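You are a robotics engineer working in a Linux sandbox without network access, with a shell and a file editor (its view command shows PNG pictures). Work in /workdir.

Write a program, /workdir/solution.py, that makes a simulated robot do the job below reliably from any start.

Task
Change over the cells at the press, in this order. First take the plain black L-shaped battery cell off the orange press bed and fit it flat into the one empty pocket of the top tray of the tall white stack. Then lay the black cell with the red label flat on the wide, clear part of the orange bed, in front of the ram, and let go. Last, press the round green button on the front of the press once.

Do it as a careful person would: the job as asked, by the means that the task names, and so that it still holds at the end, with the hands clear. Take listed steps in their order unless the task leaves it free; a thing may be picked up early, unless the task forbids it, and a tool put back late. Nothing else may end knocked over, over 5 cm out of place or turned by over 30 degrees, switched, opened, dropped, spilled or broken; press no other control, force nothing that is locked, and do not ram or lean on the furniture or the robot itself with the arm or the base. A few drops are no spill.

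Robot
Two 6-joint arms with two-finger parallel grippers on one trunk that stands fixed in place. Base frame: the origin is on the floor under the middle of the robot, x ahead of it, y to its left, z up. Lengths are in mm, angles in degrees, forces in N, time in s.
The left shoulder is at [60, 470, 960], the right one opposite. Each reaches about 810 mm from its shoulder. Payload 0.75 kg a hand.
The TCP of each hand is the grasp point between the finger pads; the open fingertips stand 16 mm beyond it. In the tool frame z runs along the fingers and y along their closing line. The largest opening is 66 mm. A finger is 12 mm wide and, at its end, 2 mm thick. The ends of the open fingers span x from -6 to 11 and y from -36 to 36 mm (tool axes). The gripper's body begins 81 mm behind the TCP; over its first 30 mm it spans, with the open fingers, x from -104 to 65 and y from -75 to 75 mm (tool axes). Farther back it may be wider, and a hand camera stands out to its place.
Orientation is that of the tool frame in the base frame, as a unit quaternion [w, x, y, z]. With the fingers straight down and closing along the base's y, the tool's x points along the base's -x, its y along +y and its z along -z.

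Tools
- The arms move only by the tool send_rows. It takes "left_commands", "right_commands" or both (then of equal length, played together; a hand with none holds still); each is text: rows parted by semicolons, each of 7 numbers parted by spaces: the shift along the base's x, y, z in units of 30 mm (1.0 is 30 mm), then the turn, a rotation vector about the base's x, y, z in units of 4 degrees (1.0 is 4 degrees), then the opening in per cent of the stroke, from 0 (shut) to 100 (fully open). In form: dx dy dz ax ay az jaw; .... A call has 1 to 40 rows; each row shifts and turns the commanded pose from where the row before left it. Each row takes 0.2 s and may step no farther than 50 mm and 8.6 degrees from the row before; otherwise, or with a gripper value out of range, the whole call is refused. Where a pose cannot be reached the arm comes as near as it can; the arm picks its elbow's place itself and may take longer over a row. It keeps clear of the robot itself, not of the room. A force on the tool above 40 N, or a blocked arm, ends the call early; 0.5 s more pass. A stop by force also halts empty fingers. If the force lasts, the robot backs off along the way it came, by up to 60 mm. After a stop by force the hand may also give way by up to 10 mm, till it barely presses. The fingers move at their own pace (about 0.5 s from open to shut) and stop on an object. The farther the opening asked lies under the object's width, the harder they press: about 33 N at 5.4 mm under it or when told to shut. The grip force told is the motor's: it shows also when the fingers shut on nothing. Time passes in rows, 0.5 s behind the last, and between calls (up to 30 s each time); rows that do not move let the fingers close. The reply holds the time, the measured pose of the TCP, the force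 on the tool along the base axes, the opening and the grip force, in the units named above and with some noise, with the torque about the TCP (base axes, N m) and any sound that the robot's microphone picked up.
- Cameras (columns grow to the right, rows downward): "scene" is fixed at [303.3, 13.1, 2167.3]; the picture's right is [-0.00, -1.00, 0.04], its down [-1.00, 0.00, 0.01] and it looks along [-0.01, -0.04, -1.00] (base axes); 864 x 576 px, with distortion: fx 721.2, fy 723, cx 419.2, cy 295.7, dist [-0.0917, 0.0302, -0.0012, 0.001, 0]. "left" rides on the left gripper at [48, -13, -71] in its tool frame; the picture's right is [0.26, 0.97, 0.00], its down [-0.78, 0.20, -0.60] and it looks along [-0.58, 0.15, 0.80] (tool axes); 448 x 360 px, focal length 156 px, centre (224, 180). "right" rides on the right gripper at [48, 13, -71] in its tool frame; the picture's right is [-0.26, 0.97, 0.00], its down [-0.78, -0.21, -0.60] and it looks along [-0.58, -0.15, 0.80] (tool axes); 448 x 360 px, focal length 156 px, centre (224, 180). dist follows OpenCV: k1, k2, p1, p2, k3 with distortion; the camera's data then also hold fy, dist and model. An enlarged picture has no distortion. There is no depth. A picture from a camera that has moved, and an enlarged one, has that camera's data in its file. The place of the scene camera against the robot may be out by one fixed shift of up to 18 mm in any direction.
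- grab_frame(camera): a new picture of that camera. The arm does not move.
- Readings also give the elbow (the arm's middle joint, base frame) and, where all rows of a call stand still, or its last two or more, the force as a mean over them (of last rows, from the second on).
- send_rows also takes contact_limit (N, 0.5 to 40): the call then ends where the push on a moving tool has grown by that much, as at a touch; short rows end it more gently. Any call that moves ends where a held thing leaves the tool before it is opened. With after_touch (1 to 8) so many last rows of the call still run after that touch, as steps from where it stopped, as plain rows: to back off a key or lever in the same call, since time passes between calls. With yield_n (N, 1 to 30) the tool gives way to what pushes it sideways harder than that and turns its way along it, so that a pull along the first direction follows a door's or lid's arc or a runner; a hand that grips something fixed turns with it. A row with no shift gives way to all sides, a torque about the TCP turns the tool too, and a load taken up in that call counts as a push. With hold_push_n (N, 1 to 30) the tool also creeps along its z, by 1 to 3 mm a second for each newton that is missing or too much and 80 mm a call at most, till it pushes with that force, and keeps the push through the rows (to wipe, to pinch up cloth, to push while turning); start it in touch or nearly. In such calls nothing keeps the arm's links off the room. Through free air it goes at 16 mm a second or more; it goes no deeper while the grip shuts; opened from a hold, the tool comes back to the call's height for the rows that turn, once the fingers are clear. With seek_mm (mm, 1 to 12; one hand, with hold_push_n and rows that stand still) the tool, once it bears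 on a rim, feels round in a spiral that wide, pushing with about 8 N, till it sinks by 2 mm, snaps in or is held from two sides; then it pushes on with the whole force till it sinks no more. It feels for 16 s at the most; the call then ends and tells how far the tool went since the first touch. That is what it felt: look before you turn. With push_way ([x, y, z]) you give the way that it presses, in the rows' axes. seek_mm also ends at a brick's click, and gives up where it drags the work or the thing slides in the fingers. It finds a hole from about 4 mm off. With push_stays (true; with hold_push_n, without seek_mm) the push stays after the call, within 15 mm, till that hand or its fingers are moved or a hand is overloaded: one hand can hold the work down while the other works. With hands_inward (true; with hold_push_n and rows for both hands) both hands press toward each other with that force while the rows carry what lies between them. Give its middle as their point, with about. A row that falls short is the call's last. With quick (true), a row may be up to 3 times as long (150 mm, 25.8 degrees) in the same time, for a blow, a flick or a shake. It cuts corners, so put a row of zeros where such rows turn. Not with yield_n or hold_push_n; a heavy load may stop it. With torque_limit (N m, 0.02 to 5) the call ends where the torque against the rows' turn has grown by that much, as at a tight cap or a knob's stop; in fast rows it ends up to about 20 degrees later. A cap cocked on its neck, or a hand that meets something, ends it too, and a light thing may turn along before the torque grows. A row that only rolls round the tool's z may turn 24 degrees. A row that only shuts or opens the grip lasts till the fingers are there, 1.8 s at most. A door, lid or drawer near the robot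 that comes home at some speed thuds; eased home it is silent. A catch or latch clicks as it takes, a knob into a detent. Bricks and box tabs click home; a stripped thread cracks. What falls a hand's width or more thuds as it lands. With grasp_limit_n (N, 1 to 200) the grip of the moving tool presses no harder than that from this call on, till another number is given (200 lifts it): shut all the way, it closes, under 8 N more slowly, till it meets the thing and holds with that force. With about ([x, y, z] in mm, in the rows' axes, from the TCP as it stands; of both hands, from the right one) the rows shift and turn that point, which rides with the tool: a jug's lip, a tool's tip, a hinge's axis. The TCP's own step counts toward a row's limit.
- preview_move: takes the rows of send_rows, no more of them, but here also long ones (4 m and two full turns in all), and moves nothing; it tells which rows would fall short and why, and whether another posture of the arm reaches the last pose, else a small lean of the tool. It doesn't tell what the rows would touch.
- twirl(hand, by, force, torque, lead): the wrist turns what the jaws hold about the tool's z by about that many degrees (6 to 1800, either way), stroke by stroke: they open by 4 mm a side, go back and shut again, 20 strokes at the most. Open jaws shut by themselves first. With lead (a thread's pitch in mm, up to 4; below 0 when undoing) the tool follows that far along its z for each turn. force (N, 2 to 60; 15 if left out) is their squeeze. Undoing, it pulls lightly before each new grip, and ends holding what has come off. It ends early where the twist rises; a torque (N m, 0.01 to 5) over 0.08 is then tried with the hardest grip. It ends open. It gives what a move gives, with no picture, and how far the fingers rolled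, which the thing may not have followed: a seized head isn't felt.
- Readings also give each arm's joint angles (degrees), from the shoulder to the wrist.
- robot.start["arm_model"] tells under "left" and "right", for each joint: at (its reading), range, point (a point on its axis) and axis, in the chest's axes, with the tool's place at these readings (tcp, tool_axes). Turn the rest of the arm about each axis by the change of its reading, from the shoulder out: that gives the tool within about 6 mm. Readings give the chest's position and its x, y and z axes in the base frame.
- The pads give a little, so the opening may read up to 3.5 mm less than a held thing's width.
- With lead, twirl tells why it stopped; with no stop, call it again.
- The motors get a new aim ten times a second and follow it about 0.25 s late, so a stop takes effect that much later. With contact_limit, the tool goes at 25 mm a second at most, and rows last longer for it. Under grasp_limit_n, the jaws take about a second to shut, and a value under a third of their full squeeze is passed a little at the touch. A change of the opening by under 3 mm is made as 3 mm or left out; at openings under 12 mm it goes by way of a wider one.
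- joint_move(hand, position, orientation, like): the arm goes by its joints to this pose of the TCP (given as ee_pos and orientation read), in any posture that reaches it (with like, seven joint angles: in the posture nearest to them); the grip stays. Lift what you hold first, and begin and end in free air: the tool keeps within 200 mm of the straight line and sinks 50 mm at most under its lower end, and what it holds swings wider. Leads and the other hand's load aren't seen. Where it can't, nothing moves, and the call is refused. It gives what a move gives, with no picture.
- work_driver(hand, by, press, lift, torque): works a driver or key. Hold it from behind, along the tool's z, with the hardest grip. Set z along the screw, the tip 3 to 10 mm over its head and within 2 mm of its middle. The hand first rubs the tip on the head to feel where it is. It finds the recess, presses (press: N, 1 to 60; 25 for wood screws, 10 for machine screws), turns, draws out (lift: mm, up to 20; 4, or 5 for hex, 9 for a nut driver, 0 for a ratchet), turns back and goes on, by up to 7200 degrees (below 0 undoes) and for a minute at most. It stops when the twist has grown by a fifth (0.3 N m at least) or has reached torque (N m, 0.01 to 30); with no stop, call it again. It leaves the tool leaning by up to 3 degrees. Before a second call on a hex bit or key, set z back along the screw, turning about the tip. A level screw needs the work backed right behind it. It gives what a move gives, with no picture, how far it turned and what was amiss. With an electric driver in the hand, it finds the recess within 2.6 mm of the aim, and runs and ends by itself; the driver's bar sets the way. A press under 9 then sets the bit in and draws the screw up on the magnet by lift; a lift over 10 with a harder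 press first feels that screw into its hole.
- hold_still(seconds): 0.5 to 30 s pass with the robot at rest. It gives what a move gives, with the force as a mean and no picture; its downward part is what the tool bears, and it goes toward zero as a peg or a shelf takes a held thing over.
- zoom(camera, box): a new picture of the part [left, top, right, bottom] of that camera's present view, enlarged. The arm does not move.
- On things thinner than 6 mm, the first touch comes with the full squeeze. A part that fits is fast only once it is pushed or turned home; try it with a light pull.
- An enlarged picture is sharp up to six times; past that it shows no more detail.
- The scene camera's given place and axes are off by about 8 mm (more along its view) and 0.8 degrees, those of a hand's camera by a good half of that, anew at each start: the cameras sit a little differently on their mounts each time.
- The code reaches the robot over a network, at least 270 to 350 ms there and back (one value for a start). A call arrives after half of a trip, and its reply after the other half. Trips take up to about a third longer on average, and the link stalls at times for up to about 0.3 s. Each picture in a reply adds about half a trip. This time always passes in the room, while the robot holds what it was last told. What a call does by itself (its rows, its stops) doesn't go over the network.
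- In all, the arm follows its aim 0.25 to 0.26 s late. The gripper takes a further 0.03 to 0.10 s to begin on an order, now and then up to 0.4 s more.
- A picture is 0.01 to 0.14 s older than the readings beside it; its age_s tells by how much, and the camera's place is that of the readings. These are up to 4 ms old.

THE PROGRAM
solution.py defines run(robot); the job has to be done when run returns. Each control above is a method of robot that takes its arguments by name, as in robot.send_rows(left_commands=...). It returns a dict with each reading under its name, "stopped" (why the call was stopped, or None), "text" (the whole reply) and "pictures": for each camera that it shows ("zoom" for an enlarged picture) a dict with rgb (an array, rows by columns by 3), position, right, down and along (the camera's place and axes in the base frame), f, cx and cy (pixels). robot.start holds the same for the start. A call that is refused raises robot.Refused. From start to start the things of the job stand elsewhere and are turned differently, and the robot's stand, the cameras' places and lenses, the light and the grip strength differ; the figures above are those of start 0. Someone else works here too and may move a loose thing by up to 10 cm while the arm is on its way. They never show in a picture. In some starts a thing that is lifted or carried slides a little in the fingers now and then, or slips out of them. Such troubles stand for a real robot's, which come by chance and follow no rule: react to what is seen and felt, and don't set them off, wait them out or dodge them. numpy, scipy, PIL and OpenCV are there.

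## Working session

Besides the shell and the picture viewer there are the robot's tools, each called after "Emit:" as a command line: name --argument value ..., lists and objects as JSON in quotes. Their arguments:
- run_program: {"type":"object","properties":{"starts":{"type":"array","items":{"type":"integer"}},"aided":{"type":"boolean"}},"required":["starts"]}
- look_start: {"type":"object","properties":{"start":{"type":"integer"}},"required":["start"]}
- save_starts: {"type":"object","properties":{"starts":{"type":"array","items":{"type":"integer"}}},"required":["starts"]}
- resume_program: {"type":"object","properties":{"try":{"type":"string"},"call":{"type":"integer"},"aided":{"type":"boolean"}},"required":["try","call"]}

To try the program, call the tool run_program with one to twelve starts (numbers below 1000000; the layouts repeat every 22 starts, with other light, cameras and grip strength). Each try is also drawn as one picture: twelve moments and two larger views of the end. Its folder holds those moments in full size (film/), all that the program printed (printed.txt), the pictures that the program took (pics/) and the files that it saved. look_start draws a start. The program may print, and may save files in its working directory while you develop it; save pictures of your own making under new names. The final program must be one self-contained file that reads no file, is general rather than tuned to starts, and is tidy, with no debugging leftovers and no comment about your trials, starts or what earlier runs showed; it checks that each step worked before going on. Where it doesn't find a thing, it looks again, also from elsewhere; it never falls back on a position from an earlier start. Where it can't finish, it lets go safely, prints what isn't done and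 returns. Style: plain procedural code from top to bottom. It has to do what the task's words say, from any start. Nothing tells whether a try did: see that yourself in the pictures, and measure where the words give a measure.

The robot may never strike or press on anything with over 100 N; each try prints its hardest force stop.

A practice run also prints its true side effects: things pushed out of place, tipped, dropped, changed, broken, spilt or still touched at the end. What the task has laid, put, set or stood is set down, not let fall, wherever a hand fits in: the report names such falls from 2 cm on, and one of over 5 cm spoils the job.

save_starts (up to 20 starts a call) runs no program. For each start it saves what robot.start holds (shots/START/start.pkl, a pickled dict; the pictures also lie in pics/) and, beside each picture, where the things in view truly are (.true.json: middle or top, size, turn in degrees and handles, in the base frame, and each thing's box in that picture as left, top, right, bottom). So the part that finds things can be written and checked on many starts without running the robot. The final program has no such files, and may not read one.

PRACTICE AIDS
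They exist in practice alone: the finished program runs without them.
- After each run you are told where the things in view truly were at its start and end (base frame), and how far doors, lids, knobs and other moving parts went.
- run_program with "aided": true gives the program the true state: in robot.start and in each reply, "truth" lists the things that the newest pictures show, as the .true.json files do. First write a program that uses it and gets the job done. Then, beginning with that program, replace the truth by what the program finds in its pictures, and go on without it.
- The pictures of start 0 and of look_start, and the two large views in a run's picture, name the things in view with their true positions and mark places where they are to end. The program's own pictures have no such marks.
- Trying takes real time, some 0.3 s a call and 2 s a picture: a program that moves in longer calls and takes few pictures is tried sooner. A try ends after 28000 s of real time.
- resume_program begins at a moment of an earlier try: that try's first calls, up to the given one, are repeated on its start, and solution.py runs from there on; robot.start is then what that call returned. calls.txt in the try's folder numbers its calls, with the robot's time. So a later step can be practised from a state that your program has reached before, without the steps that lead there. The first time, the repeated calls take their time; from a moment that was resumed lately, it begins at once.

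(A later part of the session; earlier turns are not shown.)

```bash
cd /workdir; cat runs/010_start0/trace.txt | cut -c1-200; cat runs/011_start1/printed.txt | cut -c1-400; cat dev/util.py dev/off.py
```

```text
 1 move l [ 330. 540. 1060. -0. -0. -0.] miss [-2.1 0.1 2.9 -1.1 0.5 -0. ] w 65.9 e101 F [ 3. -0. -7.]
 2 move r [ 330. -540. 1060. -0. -0. -0.] miss [-0.3 -0.4 1.6 0.9 0.6 0. ] w 65.9 e101 F [13. -4. 6.]
 3 find_bed [414. -45. 875. -0. 0. 0.]
 4 match_tray [417. 270. 860. -90. 0. 0.] [62. 0.] 0.92
 5 move l [ 401.8 278.5 1059.2 -29.3 -4.4 2.4] miss [ 2.8 -0.3 -0.3 0. 0.1 0.3] w 65.9 e82 F [15. -9. 7.]
 6 match_tray [423. 243. 860. -83. 0. 0.] [62. 0.] 0.72
 6 fix tray True [-7.1 13.5 1.8 3.4 -0.8 -6.6] 0.94/400
 6 match_tray [417. 270. 860. -90. 0. 0.] [62. 0.] 0.76
 7 move l [382.3 233.5 895.1 -36.3 -12. 8.8] miss [-3.7 2.8 -3.3 0.6 -0.1 -0.4] w 65.9 e114 F [ 1. -2. 5.]
 8 calibrate_camera True [ 49.7 -9.5 -71.5] 0.94/68
 9 move l [ 330. 540. 1060. -0. -0. -0.] miss [ 3.2 -1.7 4.6 -0.3 -0.3 0.1] w 65.9 e99 F [-12. -1. -7.]
 10 measure_cell [418.8 15.8 868.1 -44.7 -2.5 -2.7] 1.00/100
 10 match_cell bed [418.8 15.8 868.1 -44.7 -2.5 -2.7] 0.8
 10 measure_cell None 0.58/58
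 10 measure_cell None 0.39/37
 10 measure_cell None 0.55/55
 10 measure_cell None 0.23/19
 10 match_cell tray None 0.0
 10 measure_cell [ 373. -332.8 755.2 -90.7 0. -1.2] 1.00/100
 10 measure_cell None 0.48/48
 10 measure_cell None 0.59/59
 10 measure_cell None 0.59/59
 10 match_cell bench None 0.0
 12 move l [401.2 38.2 974.4 -51.7 -9.2 11.6] miss [ -2.9 -0.3 -10.1 0.7 0.3 0. ] w 65.9 e62 F [ 3. -4. 8.]
 13 fix bed True [-10.1 5.8 -2.8 3.5 -2.6 -5.4] 0.93/210
 13 measure_cell [419.6 15.2 871.8 -44. -1.2 0.1] 1.00/100
 13 match_cell bed [419.6 15.2 871.8 -44. -1.2 0.1] 0.79
 13 plan_grip 57.0 [417. 208. 860. -90. 0. 0.] 0 15 -4.5
 14 move l [407.8 3. 909.3 -44. -11.8 10.4] miss [ 0.4 1.5 -0.6 -0.1 -0.4 0.2] w 65.9 e58 F [ 3. -4. 6.]
 15 fix bed True [-9.7 5. -2.2 3.6 -2. -5.5] 0.92/166
 15 measure_cell [419.3 15.2 873.6 -44. -0.5 -0. ] 1.00/100
 16 move l [407.4 3. 886.3 -44. -11.1 10.3] miss [ 0.2 0.9 -0.5 -0.1 -0.2 -0. ] w 57.0 e60 F [ 2. -4. 6.]
 17 fix bed True [-9.9 5.3 -2.2 3.5 -2.2 -5.7] 0.90/140
 17 measure_cell [419.2 15.3 873.9 -44. -0.4 0.1] 1.00/95
 18 move lT [407.4 3.1 874.6 -44. -11.1 10.4] miss [-0.2 0.4 2.5 0.2 -0.1 -0. ] w 57.0 e61 F [ 3. -3. 11.]
 19 fix bed True [-10.2 5.5 -2.4 3.3 -2.3 -5.9] 0.89/131
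 19 measure_cell [419.1 15.5 873.8 -44. -0.4 0.3] 1.00/93
 20 set_opening 0 34.9 33.1
 21 move l [406.1 2.1 911.7 -44.3 -10.9 11. ] miss [ 2.4 -0.6 -4.6 0.7 0. 0.3] w 34.9 e55 F [-2. 2. -9.]
 21 pick True
 22 move l [404.6 208.4 898.1 -90.2 -0.2 14.9] miss [-2.1 1.9 9.1 -1.1 1.6 -0.2] w 34.9 e98 F [ 0. -2. 6.]
 23 measure_cell [414.7 209.1 907.9 -89.4 -0.3 8.1] 0.85/52
 23 fix tray True [-11.5 8.7 -2.7 2.2 -1.5 -8.2] 0.87/151
 24 move l [404.4 209.2 871.6 -90.8 1.7 7.9] miss [-0.7 -0.6 1.3 -0. 0.3 -0.2] w 34.9 e94 F [-14. 9. -0.]
 25 measure_cell [416.2 208. 871.4 -90.1 -0.5 -4.7] 0.77/48
 25 fix tray True [-9.6 9.3 -1.8 2.1 -0.7 -8.4] 0.82/101
 26 move l [404.3 208.7 873.5 -91.1 2.6 12.5] miss [-0.3 0.4 -1.1 0.3 -0.1 0.3] w 34.9 e98 F [ 15. -10. -2.]
 27 measure_cell [416.6 208.9 869.4 -90.1 1.1 -2.9] 1.00/61
 27 fix tray True [-9.7 8.3 -2.2 2.1 -0.8 -8.1] 0.81/95
 28 move l [404.4 208.5 874.7 -90.7 1.4 15. ] miss [ 0.7 0.2 1.2 0.1 -0.2 -0.1] w 34.9 e100 F [ 16. -10. -3.]
 29 measure_cell [417.7 208.2 873. -90.2 0.5 -0.2] 0.88/53
 29 fix tray True [-10.4 8.7 -2.7 2.4 -1. -8.5] 0.88/105
move hook failed TypeError"cant multiply sequence by non-int of type numpy.bool"
 31 measure_cell [416.9 207.4 859.1 -89.9 0.8 0.4] 0.97/58
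 31 fix tray True [-10. 7.7 -2.4 2.3 -0.9 -8.3] 0.81/77
 32 set_opening 45.0 44.8 0.0
 33 move l [404.1 206.2 897.6 -90.6 1. 15.8] miss [ 1.8 -0.4 -0.1 0.2 -0.1 0.3] w 44.8 e99 F [ 0. -0. -10.]
 34 set_opening 66.0 65.9 0.0
 34 put True
 35 move l [394.1 224.9 966.3 -36.3 -12. 8.8] miss [-1.1 -1.2 0.5 1.7 -0.6 -0.1] w 65.9 e99 F [-12. 9. -4.]
 36 fix tray True [-10.5 9.3 0. 3.7 -1. -7.7] 0.84/270
 36 measure_cell [416.6 206.4 859. -90.2 1. 0.6] 0.91/91
 36 match_cell tray [416.6 206.4 859. -90.2 1. 0.6] 0.9
 36 lies_in_pocket True [ 1.6 -0.4 -1. -0.2 -0.6 1. ]
 37 move l [ 330. 540. 1060. -0. -0. -0.] miss [ 2.4 0.3 2.5 -0.6 0. 0.1] w 65.9 e99 F [-11. -3. -8.]
 38 move r [ 393.2 -47.4 1000.6 51.7 -9.2 -11.6] miss [ -1. -1. -13.6 -0.7 0.2 0.2] w 65.9 e64 F [16. 19. 5.]
 39 fix bed True [-6.6 7.2 -2.5 -3.3 -0.6 0.1] 0.94/198
 40 move r [388.2 -31.5 910.1 53.2 -8.9 -11.9] miss [-1.2 -3.2 2.7 0.1 -0.1 -0.7] w 65.9 e77 F [1. 2. 6.]
 41 calibrate_camera True [ 43. 13.3 -69.6] 0.72/51
 43 move r [ 330. -540. 1060. -0. -0. -0.] miss [ 2.4 2.9 8.8 0.5 -0.4 0.4] w 65.9 e97 F [-3. 0. 1.]
 44 measure_cell [ 373.1 -332.7 755. -90.7 -1.7 -1.2] 1.00/100
 44 match_cell bench [ 373.1 -332.7 755. -90.7 -1.7 -1.2] 0.86
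 44 match_cell bed None 0.0
 45 move r [ 347. -344.2 861.3 23.7 -13.6 -5.9] miss [-3.8 -1.2 -0.6 -0.4 0. -0.4] w 65.9 e135 F [1. 0. 7.]
 46 fix bench True [-7.9 2.7 -2.4 -3.4 -0.8 0.3] False
 46 measure_cell [ 386.7 -339.1 760.5 -91.8 -1.2 0.2] 1.00/100
 46 match_cell bench [ 386.7 -339.1 760.5 -91.8 -1.2 0.2] 0.85
 46 plan_grip 48.0 [414. 3. 875. -90. 0. 0.] 180 8 0
 47 move r [ 374.2 -338.7 797.4 88.2 -1.5 -7.7] miss [-3.3 1.2 -1.4 1.1 1.5 0.4] w 65.9 e123 F [1. 1. 6.]
 48 fix bench True [-7.9 2.7 -2.4 -3.4 -0.8 0.3] False
 48 measure_cell [ 386. -338.1 758. -92.2 -1. -0.1] 1.00/100
 49 move r [ 373.4 -337.6 770. 87.8 -1.3 -8. ] miss [-0.8 -1.3 0.2 0. 0.1 0.2] w 48.0 e124 F [2. 0. 6.]
 50 fix bench True [-7.9 2.7 -2.4 -3.4 -0.8 0.3] False
 50 measure_cell [ 385.2 -338.7 757.8 -92.5 -1.1 0.3] 1.00/100
 51 move rT [ 372.7 -338.1 757.7 87.5 -1.5 -7.6] miss [-0. -0.9 2.4 0.3 -0.3 -0.4] w 47.7 e125 F [-2. -3. 14.]
 52 fix bench True [-7.9 2.7 -2.4 -3.4 -0.8 0.3] False
 52 measure_cell [ 384.9 -338.6 757.9 -92.6 -1.2 0.7] 1.00/98
 53 set_opening 0 34.9 32.6
 54 move r [ 374.5 -338.7 794.7 87.1 -2. -7.8] miss [ 1.1 0.9 1.1 0.2 -0.2 0.1] w 34.9 e124 F [ 1. -0. -12.]
 54 pick True
 55 move r [401.9 2. 912.4 89.7 -0.2 -8.5] miss [ 2.8 -3. -9.4 -1. -0.2 -0.4] w 34.9 e46 F [-17. -22. -5.]
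 56 measure_cell [417.4 -0.5 897.2 -90.5 0.8 -1.9] 0.80/56
 56 fix bed False [-7.9 2.7 -2.4 -3.4 -0.8 0.3] 0.80/32
 56 fix bed True [ -6.7 -25. -3.6 -5.9 1.1 1.9] 0.84/59
 57 move r [401.2 2.3 892.7 89.9 -1.2 -5.7] miss [ 0.1 1.8 -2.5 -0.3 0.2 0.1] w 34.9 e36 F [-1. -2. 4.]
 58 measure_cell [414. 4.7 884.6 -89.9 0.1 -0.4] 0.70/49
 58 fix bed True [ -6. -26.2 -0.2 -3.2 1.1 0.6] 0.98/58
 59 move r [401.3 2.4 892.6 89.9 -1.1 -5. ] miss [ 0. -0.8 0.3 0.2 -0.2 -0. ] w 34.9 e30 F [-17. -25. -4.]
 60 measure_cell [414.1 2.2 887.2 -90. -0.3 0.1] 0.73/51
 60 fix bed True [ -6.2 -26.2 0.3 -3.1 1.1 0.4] 0.95/60
move hook failed TypeError"cant multiply sequence by non-int of type numpy.bool"
 62 measure_cell [413.5 2.6 874.4 -90.3 0.8 -0.7] 0.80/56
 62 fix bed True [ -6.5 -26.2 0.6 -3.1 1.1 0.4] 0.68/50
 63 set_opening 45.0 44.8 0.0
 64 move r [391.2 -11.7 914.1 89.7 -0.7 -5. ] miss [ 0.4 0.7 -3.8 -0.4 0.4 0.1] w 44.8 e36 F [20. 29. 3.]
 65 set_opening 66.0 65.9 0.1
 65 put True
 66 move r [396.9 -19.8 981.3 53.2 -8.9 -11.9] miss [ 0.5 3.9 1.7 -1. -0.7 0.1] w 65.9 e47 F [19. 25. 6.]
 67 fix bed True [-8.8 2.3 -2.1 -3.1 -1.2 -0. ] 0.84/143
 67 measure_cell [412.4 30.6 869.6 -90.4 -0.1 -0.4] 0.86/86
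 67 match_cell bed [412.4 30.6 869.6 -90.4 -0.1 -0.4] 0.56
 67 lies_on_bed np.False_ [-27.6 -1.6 -5.4 -0.4 0.4 -0.1]
 67 plan_grip 48.0 [414. 3. 875. -90. 0. 0.] 180 15 0
 68 move r [399.9 30.6 907.3 89.6 -0.1 -15.2] miss [-1. -2.7 3.9 0.8 0.9 -0.5] w 65.9 e46 F [3. 3. 6.]
 69 fix bed True [-10.3 2.1 -3.9 -3.3 -1.4 0.8] 0.86/85
 69 measure_cell [411.2 30.7 872.1 -90.2 -0.1 0. ] 0.84/84
 70 move r [398.7 30.7 884.8 89.8 -0.2 -14.8] miss [-0.4 -0.8 -0.3 0.3 0.3 0. ] w 48.0 e48 F [3. 2. 6.]
 71 fix bed True [-9.6 2.1 -3.7 -3.6 -1. 0.7] 0.81/58
 71 measure_cell [411.5 30.6 872.9 -90.3 0.4 0.2] 0.84/84
 72 move rT [399. 30.6 873.7 89.7 0.3 -14.6] miss [ 0.2 -0.9 2.6 0.2 -0.3 0.1] w 47.7 e50 F [-14. -18. 3.]
 73 fix bed True [-10.2 2.8 -3.4 -3.6 -1.4 0.8] 0.79/52
 73 measure_cell [411.2 31.1 873.1 -90.3 0.2 0.5] 0.83/83
 74 set_opening 0 34.9 32.5
 75 move r [398.4 30.5 911.5 89.8 -0.3 -14.7] miss [ 0.4 0.8 -1.7 -0.2 -0. -0. ] w 34.9 e43 F [-2. -2. -8.]
 75 pick True
 76 move r [401.6 2.4 913.4 90.1 -0.4 -15.4] miss [ 0.9 -0.6 -2.9 -0.3 0.5 0. ] w 34.9 e55 F [19. 20. -0.]
 77 measure_cell [415. 2.7 906.4 -90.1 0.5 -0.6] 0.71/48
 77 fix bed False [-10.2 2.8 -3.4 -3.6 -1.4 0.8] 0.92/36
 77 fix bed True [ -8. -48.3 -3.2 -3.4 0.1 0.9] 0.66/43
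 78 move r [401.3 2. 890.9 90.2 -0.3 -14.5] miss [-1.7 -0.5 3.6 0.6 -0.7 0.2] w 34.9 e39 F [-18. -25. -4.]
 79 measure_cell None 0.62/43
 79 fix bed False [ -8. -48.3 -3.2 -3.4 0.1 0.9] 1.00/34
 79 fix bed False [ -8. -48.3 -3.2 -3.4 0.1 0.9] 1.00/34
 80 move r [401.3 2. 890.9 90.2 -0.3 -14.5] miss [ 1.4 0.5 -0.1 0. -0.3 -0.2] w 34.9 e36 F [-19. -24. -4.]
 81 measure_cell [415.2 4.3 886.9 -89.9 -0.1 -4.6] 0.67/46
 81 fix bed True [ -7.6 -48.2 -2.6 -3.4 0. 0.4] 1.00/54
 82 move r [401.6 1.6 891. 90. -0.6 -10.1] miss [-3.1 -2.1 -7.7 -1. 1.2 0.4] w 34.9 e20 F [5. 5. 3.]
 83 measure_cell [410.6 0.6 879.1 -89.7 0.9 1.4] 0.67/46
 83 fix bed True [ -8.6 -48.1 -3. -3.4 0.4 0. ] 0.67/48
 84 move r [401.6 1.6 891. 90. -0.3 -10.4] miss [ 3.9 3.8 18.5 1.7 -1.5 -0.1] w 34.9 e15 F [-6. -6. -3.]
 85 measure_cell [418.3 7.6 907.4 -90. -1. -9.4] 0.68/47
 85 fix bed True [ -8.7 -48.3 -2.7 -3.2 0.4 -0.2] 0.98/41
 STOP 86 stopped in row 9 right hand: the force on the tool passed its limit at 40 N the readings are from after the stop; the commanded pose is now the measured one
 86 move r [401.7 1.7 889.5 90. -0.8 -2.8] miss [-72.3 -84.5 -25.5 -23.4 16.5 1.1] w 34.9 e10 F [-1. 1. -3.]
 87 measure_cell None 0.31/21
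 87 fix bed False [ -8.7 -48.3 -2.7 -3.2 0.4 -0.2] 0.37/28
 87 fix bed True [-6.7 -8.5 -2.9 1.5 -1.6 0.9] 0.75/44
 88 move r [401.7 1.7 889.5 90. -0.8 -2.8] miss [-10.1 -13.6 -14. -2.5 2.6 0.7] w 34.9 e1 F [ -9. -13. -2.]
 89 measure_cell [403.7 -8. 875.2 -88.2 -0.7 -8.8] 0.92/58
 89 fix bed True [-10.1 -1.1 -0.5 -2.8 -1.6 0.2] 1.00/71
 STOP 90 stopped in row 5 right hand: the force on the tool passed its limit at 48 N the readings are from after the stop; the commanded pose is now the measured one
 90 move r [401.1 -1. 888.3 88.5 2.8 8.4] miss [-43.3 -19. -0.7 -1.9 4.6 6.3] w 35.2 e11 F [-2. 0. 4.]
 91 measure_cell None 0.62/39
 91 fix bed False [-10.1 -1.1 -0.5 -2.8 -1.6 0.2] 0.30/16
 91 fix bed True [-11.4 -4.8 -6.4 -4.7 -1.5 -1.5] 0.89/49
 92 move r [401.1 -1. 888.3 88.5 2.8 8.4] miss [-61.1 -52. 12.5 -10.9 9.8 2.4] w 35.2 e17 F [-17. -5. 23.]
 93 measure_cell None 0.40/25
 93 fix bed False [-11.4 -4.8 -6.4 -4.7 -1.5 -1.5] 0.11/8
 93 fix bed False [-11.4 -4.8 -6.4 -4.7 -1.5 -1.5] 0.39/38
 STOP 94 stopped in row 9 right hand: the force on the tool passed its limit at 40 N the readings are from after the stop; the commanded pose is now the measured one
 94 move r [401.1 -1. 888.3 88.5 2.8 8.4] miss [-65.2 -60.8 -15.4 -15.4 11.8 -2.4] w 34.9 e20 F [-7. -9. -2.]
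 95 measure_cell None 0.45/27
 95 fix bed True [-8.8 -7.2 -6.2 -5. -1. 0.1] 0.68/49
 96 move r [401.1 -1. 888.3 88.5 2.8 8.4] miss [-63.9 -68.2 -16.8 -17.3 13.3 -0.3] w 34.9 e21 F [-16. -13. 16.]
 97 measure_cell None 0.51/31
 97 fix bed True [-9.4 -7.4 -6.2 -5. -1. 0.3] 0.59/42
 STOP 98 stopped in row 3 right hand: the force on the tool passed its limit at 54 N the readings are from after the stop; the commanded pose is now the measured one
 98 move rT [401.1 -1. 874.8 88.5 2.8 8.4] miss [-64.9 -68. -3.1 -17.3 13. -1. ] w 34.9 e21 F [14. 19. 7.]
 99 measure_cell None 0.48/29
 99 fix bed True [-8.9 -7.8 -6.4 -5.3 -0.8 0.3] 0.65/48
100 move rT [401.1 -1. 874.8 88.5 2.8 8.4] miss [-64.6 -69.7 -3.5 -17.6 13.4 -0.2] w 34.9 e23 F [-5. 3. 20.]
 SOUND 101 heard: thud thud
101 set_opening 45.0 43.5 0.0
102 move r [317.5 -95.8 910.3 85.2 15.5 25.4] miss [ 1.9 0.9 1.5 1. -0.2 0.3] w 44.8 e40 F [20. 28. 2.]
103 set_opening 66.0 65.9 0.1
103 put True
104 move r [396.9 -19.8 981.3 53.2 -8.9 -11.9] miss [ 4. 2.1 -0.6 -0.6 -0.9 -0.4] w 65.9 e54 F [-14. -18. -7.]
105 fix bed True [-9.2 2.1 -2.8 -3.2 -1. 0.3] 0.93/167
105 measure_cell None 0.37/32
105 measure_cell None 0.53/36
105 measure_cell None 0.18/18
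105 match_cell bed None 0.0
106 move r [ 390.7 -28.1 1019.9 53.2 -8.9 -11.9] miss [-0.6 2.3 -6.3 -0.6 0.6 -0. ] w 65.9 e52 F [-7. -9. -7.]
107 fix bed True [-9.4 2.7 -3.1 -3.3 -1.4 0. ] 0.94/203
107 measure_cell None 0.46/46
107 measure_cell None 0.50/37
107 measure_cell None 0.40/40
107 match_cell bed None 0.0
108 move r [ 330. -540. 1060. -0. -0. -0.] miss [-1.2 -2.4 17.8 0.3 -1.5 0.5] w 65.9 e96 F [-8. 2. -5.]
109 measure_cell None 0.47/47
109 measure_cell None 0.59/59
109 measure_cell None 0.59/59
109 measure_cell None 0.55/47
109 match_cell bench None 0.0
109 match_cell bed None 0.0
110 measure_cell None 0.51/51
110 measure_cell None 0.59/59
110 measure_cell None 0.59/59
110 measure_cell None 0.55/47
110 match_cell bench None 0.0
110 match_cell bed None 0.0
111 move r [ 366.2 -325.4 1097.2 25.3 -13.4 -6.3] miss [ 0.7 1.2 -1.5 -0.4 0. -0.6] w 65.9 e93 F [-9. -5. -5.]
112 measure_cell None 0.60/60
112 measure_cell None 0.45/37
112 measure_cell None 0.42/37
112 measure_cell None 0.53/39
112 match_cell bench None 0.0
112 match_cell bed None 0.0
113 move r [ 383.8 -47.3 1097.2 52.5 -9. -11.8] miss [ 0.4 2.7 -6.6 -0. 0.5 -0.1] w 65.9 e37 F [-16. -20. -14.]
114 measure_cell None 0.51/37
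114 measure_cell None 0.59/59
114 measure_cell None 0.43/32
114 match_cell bench None 0.0
114 measure_cell None 0.31/31
114 measure_cell None 0.51/37
114 match_cell bed None 0.0
115 move r [ 325.8 -12.2 1097.2 59.8 -7.4 -12.8] miss [-1.5 0.2 -2.6 -0.3 0.3 0.1] w 65.9 e41 F [ 2. 1. -5.]
116 measure_cell None 0.59/59
116 measure_cell None 0.49/37
116 match_cell bench None 0.0
116 measure_cell None 0.43/43
116 measure_cell None 0.50/37
116 measure_cell None 0.42/42
116 match_cell bed None 0.0
117 move r [ 330. -540. 1060. -0. -0. -0.] miss [ 1.1 -3.6 9.5 0.1 -0.9 0.3] w 65.9 e97 F [-10. 3. -8.]
cpu 17.484912981
70 None [-3.  -2.5 -2.1 -1.3 -0.2  0.2] [ 78.4  22.3   0.  118.7 -68.9  51.3 128.6] [-0.2  3.2  6.1]
50 None [ 1.6 -0.8 -0.7 -0.3 -0.2 -0.2] [ 78.7  27.9   0.  118.8 -83.1  58.5 142.5] [0.2 0.3 4.6]
25 None [ 0.5 -1.1  0.7  0.4  0.3  0.3] [ 74.8  27.9   0.  118.  -86.   55.7 141.8] [-0.2  4.8 -6.8]
12 None [ 0.1  3.3  2.8  0.7 -0.2  0. ] [ 73.3  28.6   0.  116.3 -86.9  55.3 141.1] [ -2.4 -10.5   5.5]
-10 [-10.1  -2.3  -2.1] [-0.5  4.2  4.5] [('button', -0.0), ('button', -0.0), ('ss ram', 0.0)] ['clock: 57.3']
-8 [-7.8 -1.2 -1.6] [ -4.9 -11.3   5.4] [('button', -0.0), ('button', -0.0), ('ss ram', 0.0)] ['clock: 59.8']
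-6 [-5.9 -1.1 -2. ] [ -4.8 -10.7   5.7] [('button', -0.0), ('button', -0.0), ('ss ram', 0.0)] ['clock: 62.4']
-4 [-3.3 -0.1 -1.5] [ -4.8 -12.    5.5] [('button', -0.0), ('button', -0.0), ('ss ram', 0.0)] ['clock: 64.9']
-2 [-2.1  0.1 -1.4] [-4.6 -8.3  5.6] [('button', -0.0), ('button', -0.0), ('ss ram', 0.0)] ['clock: 67.5']
0 [-1.4  0.3 -2.6] [-3.7 -4.9  6.7] [('button', 0.4), ('button', -0.0), ('ss ram', 0.0)] ['clock: 70.0']
2 [-0.3  0.5 -3.5] [-7.4 -9.1  5.6] [('button', 1.4), ('button', -0.0), ('ss ram', 10.0)] ['clock: 72.6']
4 [ 0.9  0.7 -3. ] [-6.9 -3.5 -6.3] [('button', 2.8), ('button', -0.0), ('ss ram', 0.0)] ['clock: 75.2', 'heard: click']
6 [ 1.5  1.8 -2.8] [-10.6  -4.1  -5.6] [('button', 3.0), ('button', -0.0), ('ss ram', 0.0)] ['clock: 77.8']
8 [ 1.6  2.2 -2.9] [-13.8  -5.9  -3.2] [('button', 3.0), ('button', -0.0), ('ss ram', 0.0)] ['clock: 80.3']
10 [ 5.2  3.9 -3.2] [-14.5 -10.8   8.3] [('button', 2.9), ('button', -0.0), ('ss ram', 10.0)] ['clock: 82.8', 'heard: click']
12 [ 5.7  4.  -3.2] [-12.7 -10.7   6.5] [('button', 3.0), ('button', -0.0), ('ss ram', 0.0)] ['clock: 85.4']
['clock: 88.2', 'stops so far: 1, the hardest at 50 N', 'stopped in row 3 (right hand): the force on the tool passed its limit at 50 N (the readings are from after the stop); the commanded pose is now the measured one']
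['clock: 93.0', 'stops so far: 1, the hardest at 50 N']
import cv2,json,numpy as np
from scipy.spatial.transform import Rotation as Rot
def load(path):
    c=json.load(open(path+'.json'))
    c={k:(np.array(v,float) if isinstance(v,list) else v) for k,v in c.items()}
    c['rgb']=cv2.imread(path+'.png')[:,:,::-1].copy()
    return c
def proj(c,P):
    d=np.asarray(P,float)-c['position']
    x,y,z=d@c['right'],d@c['down'],d@c['along']
    x=x/z;y=y/z
    if 'dist' in c:
        k1,k2,p1,p2,k3=c['dist']; r=x*x+y*y; g=1+k1*r+k2*r*r+k3*r**3
        x,y=x*g+2*p1*x*y+p2*(r+2*x*x),y*g+p1*(r+2*y*y)+2*p2*x*y
    return np.stack([c['cx']+c['f']*x,c['cy']+c.get('fy',c['f'])*y],-1)
def rect(c,ctr,yaw,hx,hy,s,grid=10):
    # image right = local x, up = local y
    u=np.arange(-hx,hx,1/s);v=np.arange(hy,-hy,-1/s)
    U,V=np.meshgrid(u,v);a=np.radians(yaw)
    P=np.stack([ctr[0]+U*np.cos(a)-V*np.sin(a),ctr[1]+U*np.sin(a)+V*np.cos(a),0*U+ctr[2]],-1)
    m=(proj(c,P)-.5).astype(np.float32)
    im=cv2.remap(c['rgb'][:,:,::-1],m[...,0],m[...,1],cv2.INTER_CUBIC)
    return im
def ticks(im,hx,hy,s,grid=10):
    im=im.copy()
    for x in range(-int(hx//grid)*grid,int(hx)+1,grid):
        px=int((x+hx)*s); cv2.putText(im,str(x),(px-8,12),0,.35,(0,0,255),1)
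        for y in range(-int(hy//grid)*grid,int(hy)+1,grid):
            py=int((hy-y)*s); cv2.circle(im,(px,py),1,(0,0,255),-1)
    for y in range(-int(hy//grid)*grid,int(hy)+1,grid):
        cv2.putText(im,str(y),(0,int((hy-y)*s)+4),0,.35,(0,0,255),1)
    return im
import pickle,glob
def getlog(run): return pickle.load(open(glob.glob(f'runs/{run}/**/log.pkl',recursive=True)[0],'rb'))
def grid(ims,cols,W,out,labels=None):
    o=[]
    for k,im in enumerate(ims):
        s=W/im.shape[1]
        im=cv2.resize(np.ascontiguousarray(im[:,:,::-1]),(W,int(im.shape[0]*s)),interpolation=cv2.INTER_AREA if s<1 else cv2.INTER_CUBIC)
        cv2.putText(im,str(labels[k] if labels else k),(3,14),0,.5,(0,255,255),1); o.append(im)
    H=max(i.shape[0] for i in o)
    o=[cv2.copyMakeBorder(i,0,H-i.shape[0],0,0,cv2.BORDER_CONSTANT) for i in o]
    while len(o)%cols:o.append(np.zeros_like(o[0]))
    cv2.imwrite(out,np.vstack([np.hstack(o[k:k+cols]) for k in range(0,len(o),cols)]))
# offline helpers: rebuild arm/picture state from old logs
from util import *
import core
from core import *
np.set_printoptions(precision=2,suppress=True,linewidth=200)
def truth(i):
    t=json.load(open(f'shots/{i}/pics/000_scene.true.json'))['things'];T={}
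    for a in t:T.setdefault(a['name'],a)
    return T
class FakeRobot:
    def __init__(s,i):
        s.start=pickle.load(open(f'shots/{i}/start.pkl','rb')); s.pic=None
    def zoom(s,camera,box): return {'pictures':{'zoom':s.pic}}
def logged_look(arm,l):
    arm['reply']=l['r'];arm['robot'].pic=l['pic']
    return look(arm)
def draw(picture,frame,edges,im=None,col=(0,255,0),s=2):
    if im is None: im=cv2.resize(picture['rgb'],None,fx=s,fy=s,interpolation=cv2.INTER_CUBIC)
    low,high,ways,out=edges
    f=inv(picture['eye'])@frame
    facing=np.sum((inv(f)[:3,3]-high)*out,axis=1)>0
    P=apply(f,np.where(facing[:,None],low,high));u=(pixels(picture,P)+.5)*s-.5
    for p,z in zip(u,P[:,2]):
        if z>10 and abs(p).max()<5000: cv2.circle(im,(int(round(p[0]*16)),int(round(p[1]*16))),12,col,-1,cv2.LINE_AA,4)
    return im
```

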